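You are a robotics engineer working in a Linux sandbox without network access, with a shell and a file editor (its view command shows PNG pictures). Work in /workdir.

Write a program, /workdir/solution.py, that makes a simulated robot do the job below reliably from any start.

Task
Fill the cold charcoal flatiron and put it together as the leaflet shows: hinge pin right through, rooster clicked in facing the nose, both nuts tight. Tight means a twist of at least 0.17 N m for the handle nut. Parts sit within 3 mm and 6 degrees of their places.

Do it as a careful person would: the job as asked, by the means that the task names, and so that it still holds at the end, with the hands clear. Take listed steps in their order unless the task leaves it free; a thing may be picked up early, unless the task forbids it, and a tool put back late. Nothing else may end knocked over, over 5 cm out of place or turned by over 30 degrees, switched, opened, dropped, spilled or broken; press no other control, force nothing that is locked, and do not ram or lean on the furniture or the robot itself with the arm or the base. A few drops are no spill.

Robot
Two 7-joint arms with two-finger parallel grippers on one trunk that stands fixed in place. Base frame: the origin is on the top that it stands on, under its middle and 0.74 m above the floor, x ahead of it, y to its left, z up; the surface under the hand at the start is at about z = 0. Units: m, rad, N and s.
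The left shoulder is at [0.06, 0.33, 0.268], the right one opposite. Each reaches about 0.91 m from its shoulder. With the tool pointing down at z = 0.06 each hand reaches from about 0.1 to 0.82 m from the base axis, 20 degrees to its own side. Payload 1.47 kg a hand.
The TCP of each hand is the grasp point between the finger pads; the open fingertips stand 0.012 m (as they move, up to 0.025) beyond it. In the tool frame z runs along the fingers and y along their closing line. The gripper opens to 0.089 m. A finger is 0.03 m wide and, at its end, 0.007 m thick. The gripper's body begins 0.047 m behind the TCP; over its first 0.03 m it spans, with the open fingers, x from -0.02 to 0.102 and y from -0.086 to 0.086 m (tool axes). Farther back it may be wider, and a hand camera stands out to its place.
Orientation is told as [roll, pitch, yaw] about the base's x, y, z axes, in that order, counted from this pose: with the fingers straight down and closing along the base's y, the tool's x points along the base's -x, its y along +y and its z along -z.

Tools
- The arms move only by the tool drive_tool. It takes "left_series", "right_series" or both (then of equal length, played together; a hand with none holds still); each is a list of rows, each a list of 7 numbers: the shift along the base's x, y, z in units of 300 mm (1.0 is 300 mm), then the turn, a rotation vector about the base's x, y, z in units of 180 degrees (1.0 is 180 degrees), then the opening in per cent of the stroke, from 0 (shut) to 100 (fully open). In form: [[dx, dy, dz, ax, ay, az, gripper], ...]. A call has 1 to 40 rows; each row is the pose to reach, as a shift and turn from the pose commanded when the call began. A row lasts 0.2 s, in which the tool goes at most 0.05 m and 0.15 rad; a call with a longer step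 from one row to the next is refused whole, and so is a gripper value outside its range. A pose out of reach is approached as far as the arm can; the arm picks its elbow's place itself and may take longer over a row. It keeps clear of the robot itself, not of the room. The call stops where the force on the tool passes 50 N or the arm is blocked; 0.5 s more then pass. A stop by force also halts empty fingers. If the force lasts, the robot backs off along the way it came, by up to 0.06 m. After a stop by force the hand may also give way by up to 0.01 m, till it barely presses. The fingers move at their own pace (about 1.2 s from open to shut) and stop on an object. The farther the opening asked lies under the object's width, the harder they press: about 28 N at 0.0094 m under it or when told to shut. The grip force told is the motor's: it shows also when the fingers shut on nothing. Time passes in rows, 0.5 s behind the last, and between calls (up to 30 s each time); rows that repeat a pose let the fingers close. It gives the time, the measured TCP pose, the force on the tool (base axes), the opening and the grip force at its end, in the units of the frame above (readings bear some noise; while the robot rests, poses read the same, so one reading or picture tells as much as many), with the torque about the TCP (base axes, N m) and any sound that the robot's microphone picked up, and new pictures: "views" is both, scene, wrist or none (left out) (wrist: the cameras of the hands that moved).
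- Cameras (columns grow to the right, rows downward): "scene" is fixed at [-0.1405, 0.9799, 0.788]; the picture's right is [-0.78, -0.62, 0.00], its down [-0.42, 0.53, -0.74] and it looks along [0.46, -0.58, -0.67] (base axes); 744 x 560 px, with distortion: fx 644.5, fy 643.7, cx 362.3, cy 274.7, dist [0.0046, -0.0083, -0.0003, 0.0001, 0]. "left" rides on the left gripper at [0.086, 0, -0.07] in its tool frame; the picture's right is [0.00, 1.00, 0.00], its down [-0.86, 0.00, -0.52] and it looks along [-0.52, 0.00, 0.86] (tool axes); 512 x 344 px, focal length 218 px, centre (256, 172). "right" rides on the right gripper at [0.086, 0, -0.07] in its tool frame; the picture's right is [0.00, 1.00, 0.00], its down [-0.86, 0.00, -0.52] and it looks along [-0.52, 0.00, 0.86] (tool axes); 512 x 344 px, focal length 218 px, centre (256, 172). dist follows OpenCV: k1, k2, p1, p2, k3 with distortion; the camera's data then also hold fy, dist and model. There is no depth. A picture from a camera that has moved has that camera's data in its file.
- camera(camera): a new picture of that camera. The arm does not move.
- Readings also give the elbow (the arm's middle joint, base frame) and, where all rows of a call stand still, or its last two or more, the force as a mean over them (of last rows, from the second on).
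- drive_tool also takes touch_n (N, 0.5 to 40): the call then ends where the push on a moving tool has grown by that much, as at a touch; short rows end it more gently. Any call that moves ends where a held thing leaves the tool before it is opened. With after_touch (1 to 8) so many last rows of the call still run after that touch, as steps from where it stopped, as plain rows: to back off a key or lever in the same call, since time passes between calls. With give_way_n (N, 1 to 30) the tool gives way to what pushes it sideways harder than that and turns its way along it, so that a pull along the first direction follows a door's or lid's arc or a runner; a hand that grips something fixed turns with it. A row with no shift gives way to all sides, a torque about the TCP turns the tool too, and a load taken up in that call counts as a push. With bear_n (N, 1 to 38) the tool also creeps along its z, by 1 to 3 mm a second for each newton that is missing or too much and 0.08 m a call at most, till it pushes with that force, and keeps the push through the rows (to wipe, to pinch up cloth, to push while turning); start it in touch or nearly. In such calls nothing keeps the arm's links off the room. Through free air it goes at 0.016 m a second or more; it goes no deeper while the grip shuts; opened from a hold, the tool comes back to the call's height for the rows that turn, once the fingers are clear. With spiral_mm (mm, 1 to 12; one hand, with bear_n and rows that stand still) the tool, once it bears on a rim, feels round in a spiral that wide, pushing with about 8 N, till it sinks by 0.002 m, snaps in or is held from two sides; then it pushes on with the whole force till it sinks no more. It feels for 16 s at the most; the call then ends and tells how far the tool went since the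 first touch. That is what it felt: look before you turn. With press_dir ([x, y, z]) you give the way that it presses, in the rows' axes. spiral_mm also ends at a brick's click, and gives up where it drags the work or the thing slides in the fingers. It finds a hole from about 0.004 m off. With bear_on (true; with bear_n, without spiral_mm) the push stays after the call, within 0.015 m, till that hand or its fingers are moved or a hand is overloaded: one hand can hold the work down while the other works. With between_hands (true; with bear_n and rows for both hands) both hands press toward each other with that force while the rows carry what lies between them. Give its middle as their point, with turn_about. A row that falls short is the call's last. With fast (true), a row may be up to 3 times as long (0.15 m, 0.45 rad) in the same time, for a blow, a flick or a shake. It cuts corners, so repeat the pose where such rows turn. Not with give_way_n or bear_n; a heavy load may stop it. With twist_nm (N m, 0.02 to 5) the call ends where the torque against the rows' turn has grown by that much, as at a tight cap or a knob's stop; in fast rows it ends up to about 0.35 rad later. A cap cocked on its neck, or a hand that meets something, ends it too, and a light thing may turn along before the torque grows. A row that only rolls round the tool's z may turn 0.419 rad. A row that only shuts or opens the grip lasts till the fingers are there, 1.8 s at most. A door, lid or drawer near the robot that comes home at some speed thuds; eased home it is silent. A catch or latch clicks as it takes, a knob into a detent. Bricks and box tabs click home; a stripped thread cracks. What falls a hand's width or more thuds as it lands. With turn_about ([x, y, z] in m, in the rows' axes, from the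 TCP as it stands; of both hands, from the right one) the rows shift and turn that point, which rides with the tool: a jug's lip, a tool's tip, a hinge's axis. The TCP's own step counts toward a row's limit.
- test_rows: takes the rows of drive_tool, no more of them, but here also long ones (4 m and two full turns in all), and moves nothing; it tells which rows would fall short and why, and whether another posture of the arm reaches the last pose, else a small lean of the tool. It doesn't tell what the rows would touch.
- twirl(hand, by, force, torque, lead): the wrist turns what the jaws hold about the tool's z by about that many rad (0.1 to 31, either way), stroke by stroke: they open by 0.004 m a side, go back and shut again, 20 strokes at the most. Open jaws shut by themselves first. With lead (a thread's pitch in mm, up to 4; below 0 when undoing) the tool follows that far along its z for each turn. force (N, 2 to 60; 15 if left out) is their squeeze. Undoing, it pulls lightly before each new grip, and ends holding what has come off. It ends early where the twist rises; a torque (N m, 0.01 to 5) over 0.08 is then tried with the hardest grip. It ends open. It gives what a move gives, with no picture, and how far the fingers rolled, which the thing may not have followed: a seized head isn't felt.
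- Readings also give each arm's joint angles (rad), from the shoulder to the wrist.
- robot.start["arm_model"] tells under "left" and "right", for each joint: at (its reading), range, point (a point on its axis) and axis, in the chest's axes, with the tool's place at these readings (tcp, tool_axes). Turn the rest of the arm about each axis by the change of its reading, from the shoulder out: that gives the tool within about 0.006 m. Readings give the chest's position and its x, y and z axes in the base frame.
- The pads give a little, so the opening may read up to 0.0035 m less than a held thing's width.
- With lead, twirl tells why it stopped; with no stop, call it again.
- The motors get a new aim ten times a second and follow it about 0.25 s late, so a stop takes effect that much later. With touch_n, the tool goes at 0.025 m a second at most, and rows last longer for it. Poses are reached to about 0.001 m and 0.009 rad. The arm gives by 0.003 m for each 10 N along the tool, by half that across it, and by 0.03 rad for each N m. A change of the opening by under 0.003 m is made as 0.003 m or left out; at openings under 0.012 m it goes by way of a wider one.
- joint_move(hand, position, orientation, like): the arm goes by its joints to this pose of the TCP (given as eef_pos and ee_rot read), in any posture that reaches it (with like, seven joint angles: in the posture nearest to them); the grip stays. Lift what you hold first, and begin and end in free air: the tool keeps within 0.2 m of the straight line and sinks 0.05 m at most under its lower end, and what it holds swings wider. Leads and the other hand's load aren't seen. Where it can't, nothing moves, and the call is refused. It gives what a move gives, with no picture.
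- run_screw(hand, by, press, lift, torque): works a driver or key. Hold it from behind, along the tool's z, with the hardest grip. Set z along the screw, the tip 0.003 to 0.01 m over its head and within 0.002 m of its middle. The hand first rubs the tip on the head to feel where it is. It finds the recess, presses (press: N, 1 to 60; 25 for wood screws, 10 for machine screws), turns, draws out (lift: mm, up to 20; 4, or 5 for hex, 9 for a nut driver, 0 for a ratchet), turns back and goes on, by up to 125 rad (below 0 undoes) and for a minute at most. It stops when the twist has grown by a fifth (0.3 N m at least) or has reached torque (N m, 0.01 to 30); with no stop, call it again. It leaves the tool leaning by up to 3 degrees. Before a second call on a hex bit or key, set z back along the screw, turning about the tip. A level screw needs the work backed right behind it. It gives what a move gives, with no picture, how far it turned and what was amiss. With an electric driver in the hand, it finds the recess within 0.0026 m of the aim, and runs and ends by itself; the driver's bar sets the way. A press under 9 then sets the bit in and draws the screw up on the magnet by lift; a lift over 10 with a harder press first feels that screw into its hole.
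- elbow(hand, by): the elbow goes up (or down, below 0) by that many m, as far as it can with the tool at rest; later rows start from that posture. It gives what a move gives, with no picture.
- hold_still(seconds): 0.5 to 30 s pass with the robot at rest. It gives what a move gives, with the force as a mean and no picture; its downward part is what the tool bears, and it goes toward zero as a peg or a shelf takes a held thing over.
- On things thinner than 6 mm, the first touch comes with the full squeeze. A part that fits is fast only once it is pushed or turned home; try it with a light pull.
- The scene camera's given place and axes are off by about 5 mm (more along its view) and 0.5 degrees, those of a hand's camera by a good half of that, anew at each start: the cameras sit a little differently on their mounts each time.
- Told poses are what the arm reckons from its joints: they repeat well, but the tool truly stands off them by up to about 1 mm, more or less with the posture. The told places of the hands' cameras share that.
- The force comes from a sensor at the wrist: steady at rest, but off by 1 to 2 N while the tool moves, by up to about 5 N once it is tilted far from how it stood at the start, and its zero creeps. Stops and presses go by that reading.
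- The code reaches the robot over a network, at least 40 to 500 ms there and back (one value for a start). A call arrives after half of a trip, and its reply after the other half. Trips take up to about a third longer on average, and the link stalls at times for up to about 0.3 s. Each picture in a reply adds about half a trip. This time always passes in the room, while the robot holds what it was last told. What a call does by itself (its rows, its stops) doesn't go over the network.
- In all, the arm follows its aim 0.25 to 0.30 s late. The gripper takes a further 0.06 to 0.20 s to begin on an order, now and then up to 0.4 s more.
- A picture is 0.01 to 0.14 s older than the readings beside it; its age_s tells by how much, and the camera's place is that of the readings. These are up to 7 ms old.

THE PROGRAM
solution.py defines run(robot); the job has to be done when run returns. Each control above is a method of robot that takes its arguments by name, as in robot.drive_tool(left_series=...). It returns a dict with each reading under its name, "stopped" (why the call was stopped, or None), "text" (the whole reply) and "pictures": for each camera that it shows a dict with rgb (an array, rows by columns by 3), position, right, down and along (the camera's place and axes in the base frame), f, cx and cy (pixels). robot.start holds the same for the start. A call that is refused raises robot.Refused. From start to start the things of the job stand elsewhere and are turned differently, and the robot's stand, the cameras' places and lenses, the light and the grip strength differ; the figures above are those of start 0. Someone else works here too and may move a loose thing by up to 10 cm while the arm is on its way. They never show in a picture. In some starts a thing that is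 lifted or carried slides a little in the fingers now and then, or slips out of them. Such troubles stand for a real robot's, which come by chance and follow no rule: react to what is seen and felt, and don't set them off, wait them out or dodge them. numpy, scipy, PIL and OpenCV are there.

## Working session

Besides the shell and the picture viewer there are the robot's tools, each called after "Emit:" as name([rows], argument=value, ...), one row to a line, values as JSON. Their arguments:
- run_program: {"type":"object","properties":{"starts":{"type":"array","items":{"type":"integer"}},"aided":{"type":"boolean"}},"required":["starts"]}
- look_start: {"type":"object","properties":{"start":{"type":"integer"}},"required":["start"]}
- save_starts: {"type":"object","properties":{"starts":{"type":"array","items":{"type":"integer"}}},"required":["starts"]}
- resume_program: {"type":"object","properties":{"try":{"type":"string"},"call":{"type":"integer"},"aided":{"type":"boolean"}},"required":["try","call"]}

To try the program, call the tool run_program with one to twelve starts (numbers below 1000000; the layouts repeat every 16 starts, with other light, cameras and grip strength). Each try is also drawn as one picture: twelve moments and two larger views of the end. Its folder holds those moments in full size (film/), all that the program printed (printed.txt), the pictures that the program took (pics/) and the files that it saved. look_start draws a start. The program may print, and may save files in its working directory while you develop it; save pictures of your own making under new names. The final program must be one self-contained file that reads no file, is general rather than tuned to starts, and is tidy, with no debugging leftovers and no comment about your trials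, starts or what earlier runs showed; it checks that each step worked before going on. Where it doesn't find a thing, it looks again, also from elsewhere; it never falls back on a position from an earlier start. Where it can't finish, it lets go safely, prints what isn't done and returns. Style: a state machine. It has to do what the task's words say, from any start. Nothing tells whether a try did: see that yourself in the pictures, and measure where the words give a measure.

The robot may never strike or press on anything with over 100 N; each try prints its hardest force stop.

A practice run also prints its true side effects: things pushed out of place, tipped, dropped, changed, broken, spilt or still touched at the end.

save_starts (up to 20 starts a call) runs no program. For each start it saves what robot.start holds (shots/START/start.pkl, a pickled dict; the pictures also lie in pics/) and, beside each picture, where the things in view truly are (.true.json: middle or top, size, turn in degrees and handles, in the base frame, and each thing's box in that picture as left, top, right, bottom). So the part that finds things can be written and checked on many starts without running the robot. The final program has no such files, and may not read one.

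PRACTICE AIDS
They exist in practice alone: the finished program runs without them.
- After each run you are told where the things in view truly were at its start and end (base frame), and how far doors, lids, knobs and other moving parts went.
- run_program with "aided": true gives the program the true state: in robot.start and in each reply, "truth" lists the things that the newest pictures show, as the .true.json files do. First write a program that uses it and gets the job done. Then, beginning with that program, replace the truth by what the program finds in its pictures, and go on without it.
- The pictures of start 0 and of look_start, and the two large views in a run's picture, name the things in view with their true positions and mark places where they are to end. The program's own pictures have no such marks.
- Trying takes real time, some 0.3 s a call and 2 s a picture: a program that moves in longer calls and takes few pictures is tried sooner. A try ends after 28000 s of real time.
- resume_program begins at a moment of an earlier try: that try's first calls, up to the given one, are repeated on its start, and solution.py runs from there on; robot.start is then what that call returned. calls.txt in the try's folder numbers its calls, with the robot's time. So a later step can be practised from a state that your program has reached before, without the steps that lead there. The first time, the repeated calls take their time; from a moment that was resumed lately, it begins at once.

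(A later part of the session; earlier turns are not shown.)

```bash
cd /workdir && cat src/30_view.py src/35_find.py src/40_kin.py
```

```text
# --------------------------------------------------------------------------
# Pictures
# --------------------------------------------------------------------------

CAMERA_MOUNT = shift(0.086, 0, -0.07) @ turn(EY, -0.5435) @ turn(EZ, np.pi / 2)
TINTS = {   # mean and spread of log(red / green), log(green / blue) and log(brightness)
    "blue": ((-0.14, -0.06, 0.15), (0.09, 0.14, 0.8)),
    "coal": ((0.0, 0.0, -0.65), (0.08, 0.12, 0.45)),
    "iron": ((0.0, 0.0, -0.2), (0.08, 0.12, 0.9)),
    "pale": ((0.0, 0.04, 0.4), (0.08, 0.15, 0.7)),
    "rust": ((0.33, 0.28, -0.5), (0.15, 0.17, 0.6)),
    "red": ((0.58, 0.13, -0.2), (0.27, 0.14, 0.8)),
    "brass": ((0.23, 0.92, -0.2), (0.17, 0.38, 1.0))}


def sample(image, uv):
    uv = np.atleast_3d(uv.T).T.astype(np.float32)
    return cv2.remap(image, uv[..., 0], uv[..., 1], cv2.INTER_LINEAR) if uv.size else np.zeros((1, 0))


class View:
    """A hand camera's picture. Its place follows from the tool's pose and the arm's mount."""

    def __init__(self, picture, arm):
        self.rgb, self.focal = np.asarray(picture["rgb"]), picture["f"]
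        self.centre = np.array([picture["cx"], picture["cy"]]) - 0.5
        self.arm, self.tool = arm, arm.tool
        self.fingers = gripper_shape(round(arm.width / MM)).solids[:9]

    @property
    def eye(self):
        return self.tool @ self.arm.mount

    def project(self, points):
        seen = apply(inverse(self.eye), points)
        return seen[..., :2] / np.maximum(seen[..., 2:], 1e-4) * self.focal + self.centre

    def cover(self, solids, T):
        """The pixels that solids at a pose take up."""
        mask = np.zeros(self.rgb.shape[:2], np.uint8)
        for solid in solids:
            corners = np.clip(self.project(apply(T, solid)), -3000, 3000).round().astype(np.int32)
            cv2.fillConvexPoly(mask, cv2.convexHull(corners), 1)
        return mask

    @cached_property
    def clear(self):
        """One where the picture shows the room, zero on the fingers and at its border."""
        mask = 1 - self.cover(self.fingers, self.tool)
        return cv2.erode(mask, np.ones((7, 7), np.uint8), borderValue=0).astype(np.float32)

    @cached_property
    def contrast(self):
        """Brightness and two colour differences, evened out between light and shade."""
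        mix = np.array([[0.33, 0.34, 0.33], [1.2, -1.2, 0], [0.5, 0.5, -1]], np.float32)
        return cv2.GaussianBlur(16 * np.sqrt(self.rgb + np.float32(6)) @ mix.T, (0, 0), 0.7)

    @cached_property
    def colours(self):
        """The measures of TINTS, with the grey fingers as the reference for white."""
        mix = np.array([[1, -1, 0], [0, 1, -1], [0.33, 0.34, 0.33]], np.float32)
        colours = np.log(cv2.GaussianBlur(self.rgb.astype(np.float32), (0, 0), 1) + 8) @ mix.T
        grey = np.median(colours[self.cover(self.fingers[0:8:4], self.tool) > 0], axis=0)
        return colours - np.float32([grey[0], grey[1], np.median(colours[self.clear > 0, 2])])

    def likeness(self, tint, uv):
        mean, spread = np.float32(TINTS[tint])
        return np.exp(-0.5 * (((sample(self.colours, uv) - mean) / spread) ** 2).sum(-1))

    def sees(self, points, things):
        """Which points are in the picture and not behind one of the things."""
        seen = sample(self.clear, self.project(points))[0] > 0.9
        seen[seen] = in_sight(self.eye[:3, 3], points[seen], things)
        return seen

    def share(self, thing, others):
        """How much of a thing the picture can show."""
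        return self.sees(thing.inner, others).mean()


# --------------------------------------------------------------------------
# Fitting a shape's edges to pictures
# --------------------------------------------------------------------------

PROFILE_STEP = 0.5   # pixels
SCATTER = np.r_[np.zeros((1, 6)), np.random.default_rng(0).normal(size=(1500, 6))].astype(np.float32)


def firmness(slope):
    """From a picture's slope to how surely it marks an edge."""
    return slope ** 2 / (slope ** 2 + 9)


class Trace:
    """A thing's visible edge points in a view, and the picture's edges across each of them."""

    def __init__(self, thing, view, others, reach):
        shape, eye = thing.part.shape, view.eye
        facing = shape.facing(apply(inverse(thing.pose), eye[:3, 3]))
        chosen = facing[view.sees(apply(thing.pose, shape.points[facing]), [thing, *others])]
        self.points = apply(thing.pose, shape.points[chosen])
        seen = apply(inverse(eye), self.points)
        slopes, scale = seen[:, :2] / seen[:, 2:], view.focal / seen[:, 2:]
        along = shape.tangents[chosen] @ thing.pose[:3, :3].T @ eye[:3, :3]
        along = (along[:, :2] - slopes * along[:, 2:]) * scale
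        across = unit(along)[:, ::-1] * (1, -1)
        self.uv = slopes * view.focal + view.centre
        self.weights = shape.weights[chosen] * shape.spacing * np.linalg.norm(along, axis=1)
        self.rates = np.c_[across, -(across * slopes).sum(1)] * scale @ eye[:3, :3].T
        self.steps = np.arange(-reach, reach + 0.01, PROFILE_STEP)
        self.offsets = self.strengths = np.zeros((0, len(self.steps)))
        if len(chosen):
            self.measure(view, across)

    def measure(self, view, across):
        steps = np.arange(self.steps[0] - 1, self.steps[-1] + 1.01, PROFILE_STEP)
        line = self.uv[:, None] + across[:, None] * steps[:, None]
        aside = across[:, None, ::-1] * (0.8, -0.8)
        one, other = sample(view.contrast, line + aside), sample(view.contrast, line - aside)
        slope = np.linalg.norm((one + other)[:, 2:] - (one + other)[:, :-2], axis=2) / 2
        askew = np.linalg.norm((one - other)[:, 2:-2], axis=2) / 1.6
        before, here, after = slope[:, :-2], slope[:, 1:-1], slope[:, 2:]
        peak = (here >= before) & (here > after) & (sample(view.clear, line[:, 2:-2]) > 0.5)
        self.strengths = peak * firmness(here) * np.exp(-(2 * askew / (here + 1e-6)) ** 2)
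        bend = np.minimum(before - 2 * here + after, -1e-6)
        self.offsets = self.steps + peak * PROFILE_STEP * (before - after) / (2 * bend)

    def motion(self, frame):
        """Pixels across each edge for each unit of the thing's shift and turn in a frame."""
        return np.c_[self.rates @ frame[:3, :3], np.cross(self.points - frame[:3, 3], self.rates) @ frame[:3, :3]]

    def nearest(self, width):
        """For each point the offset of the likeliest edge, and how much that edge counts."""
        merit = self.strengths * np.exp(-0.5 * (self.offsets / width) ** 2)
        best = (np.arange(len(merit)), merit.argmax(1))
        return self.offsets[best], merit[best] * self.weights

    def gains(self, frame, moves, width):
        """How much edge the thing would meet after each of the moves."""
        kernel = np.exp(-0.5 * ((self.steps[:, None] - self.steps) / width) ** 2).astype(np.float32)
        some = slice(None, None, 1 + len(self.points) // 250)
        table = np.sqrt(np.sqrt(self.strengths[some] ** 4 @ kernel ** 4)) * self.weights[some, None]
        table = np.pad(table, ((0, 0), (1, 1)))
        column = (self.motion(frame)[some].astype(np.float32) @ moves.T - self.steps[0]) / PROFILE_STEP + 1.5
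        return np.take_along_axis(table, np.clip(column, 0, len(self.steps) + 1).astype(int), 1).sum(0) * some.step


def moved(T, frame, step):
    return frame @ nudge(UPRIGHT, step) @ inverse(frame) @ T


def leeway(shifts, turns):
    """Expected errors along and about three axes, from mm and degrees."""
    return np.r_[np.broadcast_to(shifts, 3) * MM, np.broadcast_to(turns, 3) * DEG]


def fit(thing, views, others, spread, frame=None):
    """The thing moved onto its edges in the views; spread is its leeway in the frame."""
    frame = pose(thing.middle) if frame is None else frame
    scale = max(view.focal / norm(thing.middle - view.eye[:3, 3]) for view in views)
    pixels = scale * np.hypot(spread[:3].max(), 0.7 * thing.part.shape.radius * spread[3:].max())
    total = np.zeros(6)

    def traces(reach):
        trial = Thing(thing.part, moved(thing.pose, frame, total))
        return [Trace(trial, view, others, reach) for view in views]

    for share in (1, 0.4, 0.16):
        if pixels * share > 0.5:
            moves, found = SCATTER * np.float32(spread * share), traces(int(2.5 * pixels * share) + 3)
            gains = sum(trace.gains(frame, moves, max(0.8, 0.3 * pixels * share)) for trace in found)
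            gains = gains / (sum(trace.weights.sum() for trace in found) + 1e-9)
            total = total + moves[np.argmax(gains - 0.004 * (((total + moves) / spread) ** 2).sum(1))]
    for width in (1.3, 1.0, 0.8, 0.8):
        normal, pull = np.diag(spread ** -2.0), -total / spread ** 2
        for trace in traces(3):
            motion, (offsets, weights) = trace.motion(frame), trace.nearest(width)
            normal += EDGE_WORTH * motion.T @ (motion * weights[:, None])
            pull += EDGE_WORTH * motion.T @ (weights * offsets)
        total = total + np.linalg.solve(normal, pull)
    return Thing(thing.part, moved(thing.pose, frame, total))


EDGE_WORTH = 0.15   # weight of one pixel's length of edge, as an inverse variance


def match(thing, views, others):
    """From 0 to 1: how well the views show the thing's edges at its pose."""
    traces = [Trace(thing, view, others, 3) for view in views]
    return sum(trace.nearest(1.0)[1].sum() for trace in traces) / (20 + sum(trace.weights.sum() for trace in traces))


def evidence(thing, views, others):
    """Like match, but the thing's colour has to show as well."""
    tint, inner = 0, thing.inner
    for view in views:
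        seen = view.sees(inner, others)
        tint = max(tint, view.likeness(thing.part.tint, view.project(inner))[0] @ seen / (seen.sum() + 1))
    return match(thing, views, others) * min(1, 2.2 * tint)


def refit(thing, views, others, spreads, frame=None):
    """The match and the pose of the best fit; a wider leeway has to match clearly better."""
    fits = [fit(thing, views, others, spread, frame) for spread in spreads]
    scores = [match(each, views, others) for each in fits]
    best = np.argmax(scores - 0.04 * np.arange(len(fits)))
    return scores[best], fits[best].pose


def calibrate(arm, views, things):
    """Adjust a camera's mount, and with it the places of things that stand flat."""
    spread = np.r_[leeway(3, 0.6), np.tile(leeway((10, 10, 0.03), (0.02, 0.02, 5)), len(things))]
    total = np.zeros(len(spread))
    starts = [thing.pose for thing in things]
    for width in (5, 5, 4, 3, 2.5, 2, 1.5, 1.2, 1, 1, 0.8, 0.8):
        normal, pull = np.diag(spread ** -2.0), -total / spread ** 2
        for view, (i, thing) in product(views, enumerate(things)):
            trace = Trace(thing, view, things[:i] + things[i + 1:], int(2 * width) + 1)
            motion = np.zeros((len(trace.points), len(spread)))
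            motion[:, :6], motion[:, 6 * i + 6:6 * i + 12] = -trace.motion(view.eye), trace.motion(thing.pose)
            offsets, weights = trace.nearest(width)
            normal += EDGE_WORTH * motion.T @ (motion * weights[:, None])
            pull += EDGE_WORTH * motion.T @ (weights * offsets)
        total = total + np.linalg.solve(normal, pull)
        arm.mount = CAMERA_MOUNT @ nudge(UPRIGHT, total[:6])
        for thing, start, step in zip(things, starts, total[6:].reshape(-1, 6)):
            thing.pose = start @ nudge(UPRIGHT, step)


# --------------------------------------------------------------------------
# Finding parts that lie about
# --------------------------------------------------------------------------

def ground(points, board, fittings=True):
    """The height of the bench, the board or the board's fittings under each point."""
    heights = np.zeros(points.shape[:-1])
    if board:
        local = apply(inverse(board.pose), points)[..., :2]
        for solid in board.part.shape.solids[:None if fittings else 1]:
            low, high = solid.min(0), solid.max(0)
            heights[((local > low[:2]) & (local < high[:2])).all(-1)] = high[2]
    return heights


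TILTS = np.array([np.eye(3)] + [rotation(np.array([np.cos(way), np.sin(way), 0]) * angle * DEG)
                                for angle in (1, 2, 3, 4, 6, 8, 10, 13, 16, 20, 24, 29, 35, 41, 47)
                                for way in np.arange(8) * np.pi / 4])


def settled(shape, T, board):
    """The pose T tilted and lowered till the shape rests as low as it can at that place."""
    centre = apply(T, shape.centre)
    points = (shape.skin - shape.centre) @ T[:3, :3].T
    axes = board.pose[:3, :3] if board else np.eye(3)
    tilts = axes @ TILTS @ axes.T if np.ptp(ground(centre + points, board)) else TILTS[:1]
    tilted = points @ tilts.transpose(0, 2, 1)
    heights = (ground(centre + tilted, board) - tilted[..., 2]).max(1)
    best = np.argmin(heights + 0.3 * MM * np.linspace(0, 1, len(tilts)))
    return pose((*centre[:2], heights[best]), tilts[best] @ T[:3, :3]) @ pose(-shape.centre)


def levelled(thing):
    """The thing's pose turned the least way into one in which it lies on level ground."""
    up = thing.pose[2, :3]
    ups = np.array([(rest @ same)[2, :3] for rest in thing.part.rests for same in thing.part.symmetries])
    nearest = ups[np.argmax(ups @ up)]
    centre = pose(thing.part.shape.centre)
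    correction = turn(unit(np.cross(nearest, up)), np.arccos(min(1, nearest @ up)))
    return thing.pose @ centre @ correction @ inverse(centre)


def fit_lying(thing, views, others, board, error=4):
    """Fit a thing that lies on the bench or the board, or across the board's edge."""
    shape = thing.part.shape
    yaw = min(12, 1.3 * error * MM / shape.radius / DEG)
    level, guesses = levelled(thing), []
    for dx, dy in [(0, 0)] + [d * np.array(way) for d in (3, 7) for way in ((1, 0), (-1, 0), (0, 1), (0, -1))]:
        guess = shift(-dx * MM, -dy * MM) @ settled(shape, shift(dx * MM, dy * MM) @ level, board)
        if all(apart(guess, T, 0.02) > 3 * MM for T in guesses):
            guesses.append(guess)
    if all(apart(thing.pose, T, 0.02) > 3 * MM for T in guesses):
        guesses.append(thing.pose)
    results = []
    for guess in guesses:
        even = guess is not thing.pose and norm(gap(guess, level)[3:]) < 0.5 * DEG
        rise, tilt = (0.3, 0.5) if even else (1.5, 4)
        result = fit(Thing(thing.part, guess), views, others, leeway((error, error, rise), (tilt, tilt, yaw)))
        floating = (apply(result.pose, shape.skin)[:, 2] - ground(apply(result.pose, shape.skin), board)).min()
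        results.append((evidence(result, views, others) + 0.025 * even - min(0.04, 10 * abs(floating)), result))
    return max(results, key=lambda result: result[0])


DIRECTIONS = 8


def plan_maps(views, others, points, tint):
    """Over a grid of points: edges by direction, then the likeness to a tint, as the views agree."""
    maps = np.zeros((DIRECTIONS + 1, *points.shape[:2]), np.float32)
    total = np.full(points.shape[:2], 0.3, np.float32)
    for view in views:
        uv, rays = view.project(points), (view.eye[:3, 3] - points).astype(np.float32)
        weight = cv2.erode(sample(view.clear, uv), None) * rays[..., 2] ** 4 / (rays ** 2).sum(-1) ** 3
        if weight.max() > 0.2:
            coarse = cv2.resize(points, None, fx=0.15, fy=0.15)
            seen = view.sees(coarse.reshape(-1, 3), others).reshape(coarse.shape[:2])
            weight *= cv2.resize(np.float32(seen), weight.shape[::-1])
            plan = sample(view.contrast, uv)
            dx, dy = cv2.Sobel(plan, -1, 0, 1, scale=1 / 8), cv2.Sobel(plan, -1, 1, 0, scale=1 / 8)
            cosine, sine = (dx * dx - dy * dy).sum(-1), 2 * (dx * dy).sum(-1)
            power = np.hypot(cosine, sine) + 1e-6
            sure = weight * power / (power + 12 + cv2.blur(power, (5, 5)))
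            for i, angle in enumerate(np.float32(np.arange(DIRECTIONS) * 2 * np.pi / DIRECTIONS)):
                maps[i] += sure * np.maximum(0, (cosine * np.cos(angle) + sine * np.sin(angle)) / power) ** 2
            maps[-1] += weight * view.likeness(tint, uv)
            total += weight
    maps = np.uint8(255 * maps / total)
    return [cv2.dilate(edges, np.ones((2, 2), np.uint8)) for edges in maps[:-1]] + [maps[-1]]


def proposals(part, rest, views, others, board, low, high):
    """Poses within a box of the bench at which the part may lie, the likeliest first."""
    shape = part.shape
    lying = shift(z=-lowest(shape, rest)) @ rest
    cell = np.clip(shape.radius / 28, 1.6 * MM, 6 * MM)
    eye = apply(inverse(lying), 10 * EZ)
    edge = shape.facing(eye)
    edge = edge[~shape.hides(eye, shape.points[edge])]
    tangents = shape.tangents[edge] @ lying[:3, :3].T
    shares = np.cumsum(shape.weights[edge] * np.hypot(*tangents.T[:2]))
    some = np.searchsorted(shares, (np.arange(70) + 0.5) / 70 * shares[-1])
    marks = apply(lying, np.r_[shape.points[edge[some]], shape.inner[:20]])
    normals = np.arctan2(tangents[some, 0], -tangents[some, 1])
    marks[70:, 2] = np.median(marks[:70, 2])
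    layer = np.round((marks[:, 2] - marks[-1, 2]) / (4 * cell))

    margin = int(np.hypot(*marks.T[:2]).max() / cell) + 2
    size = np.ceil((np.subtract(high, low)) / cell).astype(int)
    cells = np.moveaxis(np.mgrid[-margin:size[0] + margin, -margin:size[1] + margin], 0, -1)
    grid = np.dstack([low + cells * cell, np.zeros(cells.shape[:2])])
    grid[..., 2] = cv2.blur(ground(grid, board, fittings=False), (margin, margin))
    maps = {k: plan_maps(views, others, grid + EZ * marks[layer == k, 2].mean(), part.tint) for k in set(layer)}

    alike = sum(abs((rest @ same)[2, :3] - rest[2, :3]).max() < 1e-6 for same in part.symmetries)
    yaws = np.linspace(0, 2 * np.pi / alike, int(3.5 * margin / alike) + 1, endpoint=False)
    best, best_yaw = np.zeros(size, np.float32), np.zeros(size)
    for yaw in yaws:
        corners = np.round(apply(turn(EZ, yaw), marks)[:, :2] / cell).astype(int) + margin
        channels = [*(np.round((normals + yaw) / np.pi * DIRECTIONS).astype(int) % DIRECTIONS), *[DIRECTIONS] * 20]
        sums = np.zeros((2, *size), np.uint16)
        for (x, y), k, channel in zip(corners, layer, channels):
            sums[channel // DIRECTIONS] += maps[k][channel][x:x + size[0], y:y + size[1]]
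        score = sums[0] * np.minimum(sums[1], np.float32(0.65 * 20 * 255))
        best_yaw[score > best] = yaw
        best = np.maximum(best, score)
    while best.any():
        x, y = np.unravel_index(best.argmax(), size)
        yield pose(grid[x + margin, y + margin]) @ turn(EZ, best_yaw[x, y]) @ lying
        cv2.circle(best, (int(y), int(x)), int(0.6 * margin), 0, -1)


def best_views(thing, views, others, count=3):
    """The nearest views that show most of a thing."""
    merits = [view.share(thing, others) ** 2 / norm(view.eye[:3, 3] - thing.middle) ** 2 for view in views]
    return [views[i] for i in np.argsort(merits)[::-1][:count]]


def overlapping(thing, others):
    return any((other.part.shape.distance(apply(inverse(other.pose), thing.inner)) < 2 * MM).mean() > 0.3
               for other in others if other.part is not BOARD)


def search(part, views, others, board, low, high, rests):
    """Sightings (evidence, thing) of a part within a box of the bench, the best first."""
    found = []
    for rest in rests:
        guesses = (Thing(part, T) for T in islice(proposals(part, rest, views, others, board, low, high), 60))
        fresh = (guess for guess in guesses
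                 if not overlapping(guess, others + [thing for score, thing in found if score > SURE]))
        for guess in islice(fresh, 9):
            near = best_views(guess, views, others)
            score, thing = fit_lying(guess, near, others, board)
            found.append((score * min(1, 1.1 * max(view.share(thing, others) for view in near)), thing))
    distinct = []
    for score, thing in sorted(found, key=lambda sighting: -sighting[0]):
        if not overlapping(thing, others + [known for _, known in distinct]):
            distinct.append((score, thing))
    return distinct


# --------------------------------------------------------------------------
# Arm kinematics
# --------------------------------------------------------------------------

def turns(axis, angles):
    """One rotation matrix about the axis for each angle."""
    K = np.cross(np.eye(3), axis)
    angles = np.asarray(angles)[:, None, None]
    return np.eye(3) + np.sin(angles) * K + (1 - np.cos(angles)) * (K @ K)


def times(matrices, vectors):
    return (matrices @ np.asarray(vectors)[..., None])[..., 0]


def angle_about(axis, start, end):
    return np.arctan2(np.cross(start, end) @ axis,
                      (start * end).sum(-1) - (start @ axis) * (end @ axis))


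def two_angles(outer, inner, start, end, branch):
    """Turns about two crossed axes that bring start to end; NaN where there are none."""
    known = (end @ outer)[..., None] * outer + (start @ inner)[..., None] * inner
    rest = (end * end).sum(-1) - (known * known).sum(-1)
    side = branch * np.sqrt(np.where(rest >= 0, rest, np.nan))
    between = known + side[:, None] * np.cross(outer, inner)
    return angle_about(outer, between, end), angle_about(inner, start, between)


class Kinematics:
    """Forward and closed-form inverse kinematics from the robot's own arm model."""

    def __init__(self, reading, hand):
        model = reading["arm_model"][hand]
        chest = pose(reading["chest position"], np.array(reading["chest axes"]).T)
        self.rest = np.array(model["at"])
        self.low, self.high = np.array(model["range"]).T
        self.pivots = apply(chest, model["point"])
        self.axes = unit(model["axis"] @ chest[:3, :3].T)
        self.tool = chest @ pose(model["tcp"], np.array(model["tool_axes"]).T)
        self.shoulder = self.pivots[0]

    def links(self, postures):
        """For each posture the motions of the seven links, then the tool's pose."""
        postures = np.atleast_2d(postures)
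        frames = [np.tile(np.eye(4), (len(postures), 1, 1))]
        for axis, pivot, angles in zip(self.axes, self.pivots, (postures - self.rest).T):
            step = frames[0].copy()
            step[:, :3, :3] = turns(axis, angles)
            step[:, :3, 3] = pivot - step[:, :3, :3] @ pivot
            frames.append(frames[-1] @ step)
        return np.stack(frames[1:] + [frames[-1] @ self.tool], axis=1)

    def postures(self, tool):
        """The postures with elbow and wrist unflipped that reach a pose, sampled along the last joint."""
        a, wrist = self.axes, self.pivots[4]
        last, wrist_branch, shoulder_branch = (g.ravel() for g in np.meshgrid(
            np.linspace(self.low[6], self.high[6], 141) - self.rest[6], (1, -1), (1, -1)))
        whole = tool @ inverse(self.tool)
        R6 = whole[:3, :3] @ turns(a[6], -last)
        reach = apply(whole, self.pivots[6]) + times(R6, wrist - self.pivots[6]) - self.shoulder
        upper, fore = self.shoulder - self.pivots[3], wrist - self.pivots[3]
        cosine = (upper @ upper + fore @ fore - (reach ** 2).sum(1)) / (2 * norm(upper) * norm(fore))
        folded = angle_about(a[3], fore, upper)
        q4 = folded - np.sign(folded) * np.arccos(np.where(abs(cosine) < 1, cosine, np.nan))
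        seen = times(turns(a[3], -q4), upper) - fore
        q5, q6 = two_angles(a[4], a[5], times(R6.transpose(0, 2, 1), -reach), seen, wrist_branch)
        R3 = R6 @ (turns(a[3], q4) @ turns(a[4], q5) @ turns(a[5], q6)).transpose(0, 2, 1)
        q1, q2 = two_angles(a[0], a[1], a[2], times(R3, a[2]), shoulder_branch)
        remainder = (turns(a[0], q1) @ turns(a[1], q2)).transpose(0, 2, 1) @ R3
        q3 = angle_about(a[2], a[1], times(remainder, a[1]))
        middle = (self.low + self.high) / 2
        q = middle + wrap(np.c_[q1, q2, q3, q4, q5, q6, last] + self.rest - middle)
        return q[((q > self.low) & (q < self.high)).all(1) & (abs(q[:, [2, 4]]) < 1.7).all(1)]

    def balls(self, postures):
        """Points along the elbow, forearm and wrist, for each posture."""
        links = self.links(postures)
        elbow, wrist, flange = (times(links[:, i, :3, :3], self.pivots[i]) + links[:, i, :3, 3] for i in (3, 4, 6))
        forearm, tool_axis = times(links[:, 3, :3, :3], self.axes[4]), links[:, 7, :3, 2]
        bend = wrist + forearm * ((elbow - wrist) * forearm).sum(1, keepdims=True)
        return np.stack([elbow, *np.linspace(bend, wrist, 5), flange - 0.097 * tool_axis,
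                         flange - 0.03 * tool_axis], axis=1)

    def strain(self, postures):
        """How awkward each posture is: elbow out, wrist twisted, joints near their ends.

        The elbow is best a little to the side to which it has to swing when the arm folds up."""
        margin = np.minimum(postures - self.low, self.high - postures)
        return (1.5 * (postures[:, 2] + 0.12) ** 2 + 0.4 * postures[:, 4] ** 2
                + np.maximum(0, 1 - margin / 0.25) ** 2 @ (4, 4, 4, 0.7, 4, 4, 5))
```

```bash
cd /workdir && cat src/45_world.py src/50_arm.py src/55_ways.py
```

```text
# --------------------------------------------------------------------------
# What stands where
# --------------------------------------------------------------------------

class Trouble(Exception):
    """A step went wrong; the state machine decides what follows."""


@dataclass(eq=False)
class Thing:
    part: Part
    pose: np.ndarray

    @property
    def middle(self):
        return apply(self.pose, self.part.shape.middle)

    @property
    def inner(self):
        return apply(self.pose, self.part.shape.inner)


class World:
    """All that has been seen: the board, the iron as far as it is built, and the rest."""

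    def __init__(self):
        self.things, self.iron, self.board = [], [], None
        self.unseen = 0.27      # below this height there may be things not yet known
        self.shifted = False    # the iron or the board was not where it had been

    def others(self, *without):
        return [thing for thing in self.things if thing not in without]

    def loose(self, part):
        return [thing for thing in self.others(*self.iron) if thing.part is part]

    def top(self, without):
        """The height of the tallest part."""
        return max([self.unseen, 0.12] + [apply(thing.pose, thing.part.shape.corners)[:, 2].max()
                                          for thing in self.others(without) if thing.part.holds])

    def move(self, thing, T):
        """Put a thing at a pose; what is built into the iron goes with it."""
        change = T @ inverse(thing.pose)
        for each in self.iron if thing in self.iron else [thing]:
            each.pose = change @ each.pose

    def guide(self, step):
        return next(thing for thing in self.things if thing.part is step.guide)

    def seat(self, step, offset=(0, 0, 0)):
        return self.guide(step).pose @ place(*offset) @ step.seat


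def separation(shape, T, things, far=0.03):
    """The least distance between a shape at T and the things, up to far."""
    least = far
    for thing in things:
        other, relative = thing.part.shape, inverse(thing.pose) @ T
        for a, b, into_b in ((shape, other, relative), (other, shape, inverse(relative))):
            if b.distance(apply(into_b, a.middle[None]))[0] > a.radius + least:
                break
            points = apply(into_b, a.skin)
            points = points[((points > b.low - least) & (points < b.high + least)).all(1)]
            if len(points):
                least = min(least, b.distance(points).min())
    return least


def in_sight(eye, points, things):
    """Which points none of the things hides from the eye."""
    seen = np.ones(len(points), bool)
    for thing in things:
        back = inverse(thing.pose)
        seen[seen] = ~thing.part.shape.hides(apply(back, eye), apply(back, points[seen]))
    return seen


def lowest(shape, T):
    return (shape.corners @ T[2, :3]).min() + T[2, 3]


# --------------------------------------------------------------------------
# One arm
# --------------------------------------------------------------------------

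class Arm:
    """The calls that move one arm, and what they read back."""

    def __init__(self, robot, hand):
        self.robot, self.hand = robot, hand
        self.kinematics = Kinematics(robot.start, hand)
        self.mount = CAMERA_MOUNT
        self.load = self.hold = None    # the thing in the fingers, and its pose in the tool's frame
        self.haven = None               # the last pose in free air before close work
        self.note(robot.start)
        self.aim, self.opening = self.tool, self.width

    def note(self, reply):
        def value(name):
            return np.array(reply[f"{self.hand}_{name}"], float)
        self.reply = reply
        self.tool = pose(value("eef_pos"), Rotation.from_euler("xyz", value("ee_rot")).as_matrix()) @ DOWN
        self.posture, self.width = value("joint angles"), float(value("grip_width"))
        self.force = value("force")
        if self.load:
            self.load.pose = self.tool @ self.hold

    def mind_load(self):
        if self.load and self.reply["stopped"]:
            self.note(self.robot.hold_still(seconds=1.0))
        if self.load and self.width < 1.2 * MM:
            name, self.load = self.load.part.name, None
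            raise Trouble(f"the {name} has left the fingers")

    def look(self):
        self.note(self.robot.hold_still(seconds=0.5))
        self.mind_load()
        return View(self.robot.camera(camera=self.hand)["pictures"][self.hand], self)

    def series(self, poses):
        """Rows that lead through the poses, counted from the pose last commanded."""
        percent, rows, last = float(np.clip(100 * self.opening / FULL_OPENING, 0, 100)), [], np.zeros(3)
        for T in poses:
            moved_by, turned_by = np.split(gap(self.aim, T), 2)
            last = min((turned_by + 2 * np.pi * n * unit(turned_by) for n in (0, -1)), key=lambda r: norm(r - last))
            rows.append([*(moved_by / 0.3).tolist(), *(last / np.pi).tolist(), percent])
        return {f"{self.hand}_series": rows}

    def can_follow(self, poses):
        some = [poses[i] for i in np.unique(np.linspace(0, len(poses) - 1, 30).astype(int))]
        try:
            return "short" not in self.robot.test_rows(**self.series(some))["text"]
        except self.robot.Refused:
            return False

    def follow(self, poses, **options):
        """Go through the poses, a row each; tells whether the way was free."""
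        for first in range(0, len(poses), 40):
            rows = poses[first:first + 40]
            self.note(self.robot.drive_tool(**self.series(rows), **options))
            stopped, short = self.reply["stopped"], "out of reach" in self.reply["text"]
            self.aim = nearest_on([self.aim] + rows, self.tool) if stopped or short else rows[-1]
            self.mind_load()
            if stopped or short and apart(self.tool, rows[-1]) > 4 * MM:
                return False
        return True

    def arrived(self, free):
        """On a way through free air, falling short is harmless, but being stopped is not."""
        if not free and self.reply["stopped"]:
            raise Trouble("the arm was stopped on its way")
        return free

    def line(self, goal, speed=0.1, **options):
        return self.follow(between(self.aim, goal, speed), **options)

    def lines(self, *goals):
        marks = [self.aim, *goals]
        return self.follow([T for a, b in zip(marks, marks[1:]) if apart(a, b) > MM for T in between(a, b, 0.14)])

    def slide(self, vector, speed, **options):
        return self.line(pose(vector) @ self.aim, speed, **options)

    def steer(self, goal, speed, **options):
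        """Like line, allowing for how far the tool stands off its aim."""
        return self.line(nudge(self.aim, gap(self.tool, goal)), speed, **options)

    def grip(self, opening):
        self.opening = opening
        self.follow([self.aim])

    def swing(self, posture, goal):
        """Go by the joints to a pose, in the given posture."""
        angles = Rotation.from_matrix((goal @ DOWN)[:3, :3]).as_euler("xyz")
        self.note(self.robot.joint_move(hand=self.hand, position=goal[:3, 3].tolist(),
                                        orientation=angles.tolist(), like=posture.tolist()))
        stopped = self.reply["stopped"]
        self.aim = self.tool if stopped else goal
        self.mind_load()
        return not stopped

    def twirl(self, by, torque):
        """Turn a nut along its thread; tells whether the twist rose to the torque."""
        self.note(self.robot.twirl(hand=self.hand, by=by, force=20, torque=torque,
                                   lead=float(np.sign(by)) * THREAD_PITCH))
        self.aim, self.opening = self.tool, self.width
        return "torque asked" in str(self.reply["stopped"])


def between(start, goal, speed):
    """Poses a row apart on the straight way to the goal."""
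    step = gap(start, goal)
    stride = speed * 0.2
    count = int(max(norm(step[:3]) / stride, norm(step[3:]) / min(0.14, 8 * stride))) + 1
    return [nudge(start, step * (i + 1) / count) for i in range(count)]


def nearest_on(poses, tool):
    """Where on a way the tool has stopped; the tool's own pose if that is off the way."""
    fine = [T for a, b in zip(poses, poses[1:]) for T in (nudge(a, gap(a, b) * i / 10) for i in range(11))]
    nearest = min(fine, key=lambda T: apart(T, tool))
    return nearest if apart(nearest, tool) < 3 * MM else tool


def apart(A, B, lever=0.05):
    """How far two poses differ, with turns counted at the end of a lever."""
    step = gap(A, B)
    return norm(step[:3]) + lever * norm(step[3:])


# --------------------------------------------------------------------------
# Postures and ways that keep clear of everything
# --------------------------------------------------------------------------

DETOURS = ((0, 0), (0.07, 0), (0, 0.1), (-0.07, 0), (0.14, 0))     # ahead, and away from the shoulder


class Ways:
    """Moves the arms among the known things."""

    def __init__(self, robot, world):
        self.robot, self.world = robot, world
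        self.arms = [Arm(robot, hand) for hand in HANDS]
        self.trunk = self.columns(46, 46)
        self.berths = dict(zip(self.arms, (self.columns(68, 132), self.columns(132, 68))))
        world.things.append(self.trunk)

    def columns(self, *radii):
        """The robot's own columns; the controller keeps each hand farther from the other arm's."""
        shoulders = [arm.kinematics.shoulder for arm in self.arms]
        return Thing(Part("robot", columns_shape(shoulders, radii), "pale"), UPRIGHT)

    def other(self, arm):
        return self.arms[arm is self.arms[0]]

    def handiest(self, point):
        return sorted(self.arms, key=lambda arm: abs(norm((point - arm.kinematics.shoulder)[:2]) - 0.3))

    def room(self, arm, tool, opening, without=None):
        """The free space round the gripper."""
        shape = gripper_shape(round(opening / MM))
        berth = separation(shape, tool, [self.berths[arm]])
        return min(separation(shape, tool, self.world.others(without)), lowest(shape, tool) - self.world.unseen,
                   berth + 15 * MM if berth > 4 * MM else -MM)

    def arm_room(self, arm, postures):
        """The free space round the elbow, forearm and wrist in each posture."""
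        balls = arm.kinematics.balls(postures)
        points = balls.reshape(-1, 3)
        free = np.minimum(points[:, 2], np.hypot(*(points - self.other(arm).kinematics.shoulder).T[:2]) - 0.12)
        for thing in self.world.others(self.trunk):
            if thing.part.shape.high[2] > 0.06:
                free = np.minimum(free, thing.part.shape.distance(apply(inverse(thing.pose), points)))
        if self.world.board:
            along, across = apply(inverse(self.world.board.pose), points).T[:2]
            free = np.minimum.reduce([free, BENCH[0] - abs(along), BENCH[1] - across])
        return free.reshape(balls.shape[:2]).min(1) - ARM_RADIUS

    def posture(self, arm, tool, near=None):
        """The easiest clear posture for a pose and its cost, or None and infinity."""
        postures = arm.kinematics.postures(tool)
        costs = arm.kinematics.strain(postures)
        if near is not None:
            costs = costs + 0.5 * ((postures - near) ** 2).sum(1)
        best = np.argsort(costs)[:12]
        if len(best):
            best = best[self.arm_room(arm, postures[best]) > 5 * MM]
        return (postures[best[0]], costs[best[0]]) if len(best) else (None, np.inf)

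    def effort(self, arm, tool, opening, without=None):
        """The strain of taking a pose; infinite if the arm cannot or the gripper has no room."""
        return self.posture(arm, tool)[1] if self.room(arm, tool, opening, without) > 0.5 * MM else np.inf

    def clearance(self, arm, postures):
        """The least free space round the arm, its gripper and its load in these postures."""
        least = self.arm_room(arm, postures).min() + 10 * MM
        for tool in arm.kinematics.links(postures)[:, 7]:
            least = min(least, self.room(arm, tool, arm.width, arm.load))
            if arm.load:
                shape, T = arm.load.part.shape, tool @ arm.hold
                least = min(least, separation(shape, T, self.world.others(arm.load)), lowest(shape, T))
        return least

    def route(self, arm, goal, posture, heights, detour):
        """Stations (posture, pose) of the lowest clear way, if any: up, out, across, back and down."""
        ends = [(arm.posture, arm.aim), (posture, goal)]
        needed = min(18 * MM, self.clearance(arm, np.array([arm.posture, posture])) - 2 * MM)

        def station(end, height, ahead=0, outward=0):
            radial = unit((end[1][:3, 3] - arm.kinematics.shoulder) * (1, 1, 0))
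            T = pose(ahead * EX + outward * radial + max(0, height - end[1][2, 3]) * EZ) @ end[1]
            return end if apart(T, end[1]) < 10 * MM else (self.posture(arm, T, end[0])[0], T)

        def clear(a, b):
            return a is b or needed <= self.clearance(arm, np.linspace(a, b, 4 + int(abs(b - a).max() * 10)))

        for height in heights:
            stations = [station(ends[0], height), station(ends[0], height, *detour),
                        station(ends[1], height, *detour), station(ends[1], height)]
            if all(q is not None for q, _ in stations) and all(
                    clear(a[0], b[0]) for a, b in zip(stations, stations[1:])):
                return stations + ends[1:]
        return None

    def make_room(self, arm, postures):
        """Send the other arm aside if these postures come near it."""
        other = self.other(arm)
        theirs = np.r_[other.kinematics.balls(other.posture)[0], [other.tool[:3, 3], other.kinematics.shoulder]]
        mine = np.r_[arm.kinematics.balls(postures).reshape(-1, 3), arm.kinematics.links(postures)[:, 7, :3, 3]]
        if cKDTree(theirs).query(mine)[0].min() < 0.30:
            self.park(other)

    def park(self, arm):
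        """Turn an arm outward, as far as the bench allows."""
        shoulder, board = arm.kinematics.shoulder, self.world.board
        for angle in np.radians([75, 55, 35, 15, 0]) * np.sign(shoulder[1]):
            goal = pose(shoulder * (1, 1, 0)) @ turn(EZ, angle) @ shift(0.34, 0, 0.31) @ turn(EZ, np.pi) @ DOWN
            posture, _ = self.posture(arm, goal)
            if board and posture is not None and abs((inverse(board.pose) @ goal)[0, 3]) < BENCH[0] - 0.15:
                break
        if apart(arm.tool, goal) > 20 * MM:
            self.go(arm, goal, posture)

    def travel(self, arm, goal, then=None):
        """Bring the tool to a pose in free air, in a posture that suits the pose it takes then."""
        posture, _ = self.posture(arm, goal, None if then is None else self.posture(arm, then)[0])
        if posture is None:
            raise Trouble("a pose is out of reach")
        self.make_room(arm, np.linspace(arm.posture, posture, 10))
        self.go(arm, goal, posture)
        arm.haven = goal

    def go(self, arm, goal, posture):
        arm.haven = None
        for move, detour in product([self.carry, self.swing] if arm.load else [self.swing, self.carry], DETOURS):
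            if move(arm, goal, posture, detour):
                return
        raise Trouble("no clear way for the arm")

    def carry(self, arm, goal, posture, detour):
        """Go by rows, low down, which is gentle on a load; tells whether the arm got there."""
        stations = self.route(arm, goal, posture, np.arange(0.06, 0.4, 0.04), detour)
        if not stations:
            return False
        (_, up), (first, out), (last, back), (_, over), _ = stations
        shares = (1 - np.cos(np.linspace(0, np.pi, 4 + int(abs(last - first).max() * 12)))) / 2
        marks = [arm.aim, up, out, *arm.kinematics.links(first + shares[1:-1, None] * (last - first))[:, 7],
                 back, over, goal]
        rows = [T for a, b in zip(marks, marks[1:]) for T in between(a, b, 0.12)]
        return arm.can_follow(rows) and arm.arrived(arm.follow(rows))

    def swing(self, arm, goal, posture, detour):
        """Go by the joints; as the tool may sink on the way, that begins and ends over everything."""
        hanging = arm.tool[2, 3] - lowest(arm.load.part.shape, arm.load.pose) if arm.load else 0
        least = self.world.top(arm.load) + 0.055 + max(0.025, hanging)
        stations = self.route(arm, goal, posture, min(least, 0.32) + np.arange(5) * 0.04, detour)
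        if not stations:
            return False
        (_, up), (_, out), (last, back), (_, over), _ = stations
        try:
            return arm.arrived(arm.lines(up, out) and arm.swing(last, back) and arm.lines(over, goal))
        except self.robot.Refused:
            return False

    def hover(self, arm, target, height, yaws, thing=None):
        """Hold the camera about a height over the target, in the handiest way that shows the thing."""
        options = [(2 * AWKWARD, None)]
        for extra, lean, yaw in product((0, 0.04, 0.09, 0.14), np.radians([0, 15, 30, -15]), yaws):
            goal = (pose(target) @ turn(EZ, yaw) @ turn(EY, -lean)
                    @ shift(0.086 - 0.36 * (height + extra), 0, height + extra - 0.07) @ DOWN)
            cost, least = 2 * abs(lean) + 12 * extra, min(cost for cost, _ in options)
            if thing and cost < least:
                cost += 4 - 4 * in_sight((goal @ arm.mount)[:3, 3], thing.inner, self.world.others(thing)).mean()
            if cost < least:
                posture, strain = self.posture(arm, goal)
                if strain < AWKWARD and self.room(arm, goal, FULL_OPENING) > 15 * MM:
                    options.append((cost + strain + 0.1 * abs(posture - arm.posture).max(), goal))
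        for _, goal in sorted(options[1:], key=lambda option: option[0])[:3]:
            try:
                self.travel(arm, goal)
                return True
            except Trouble:
                continue
        return False
```

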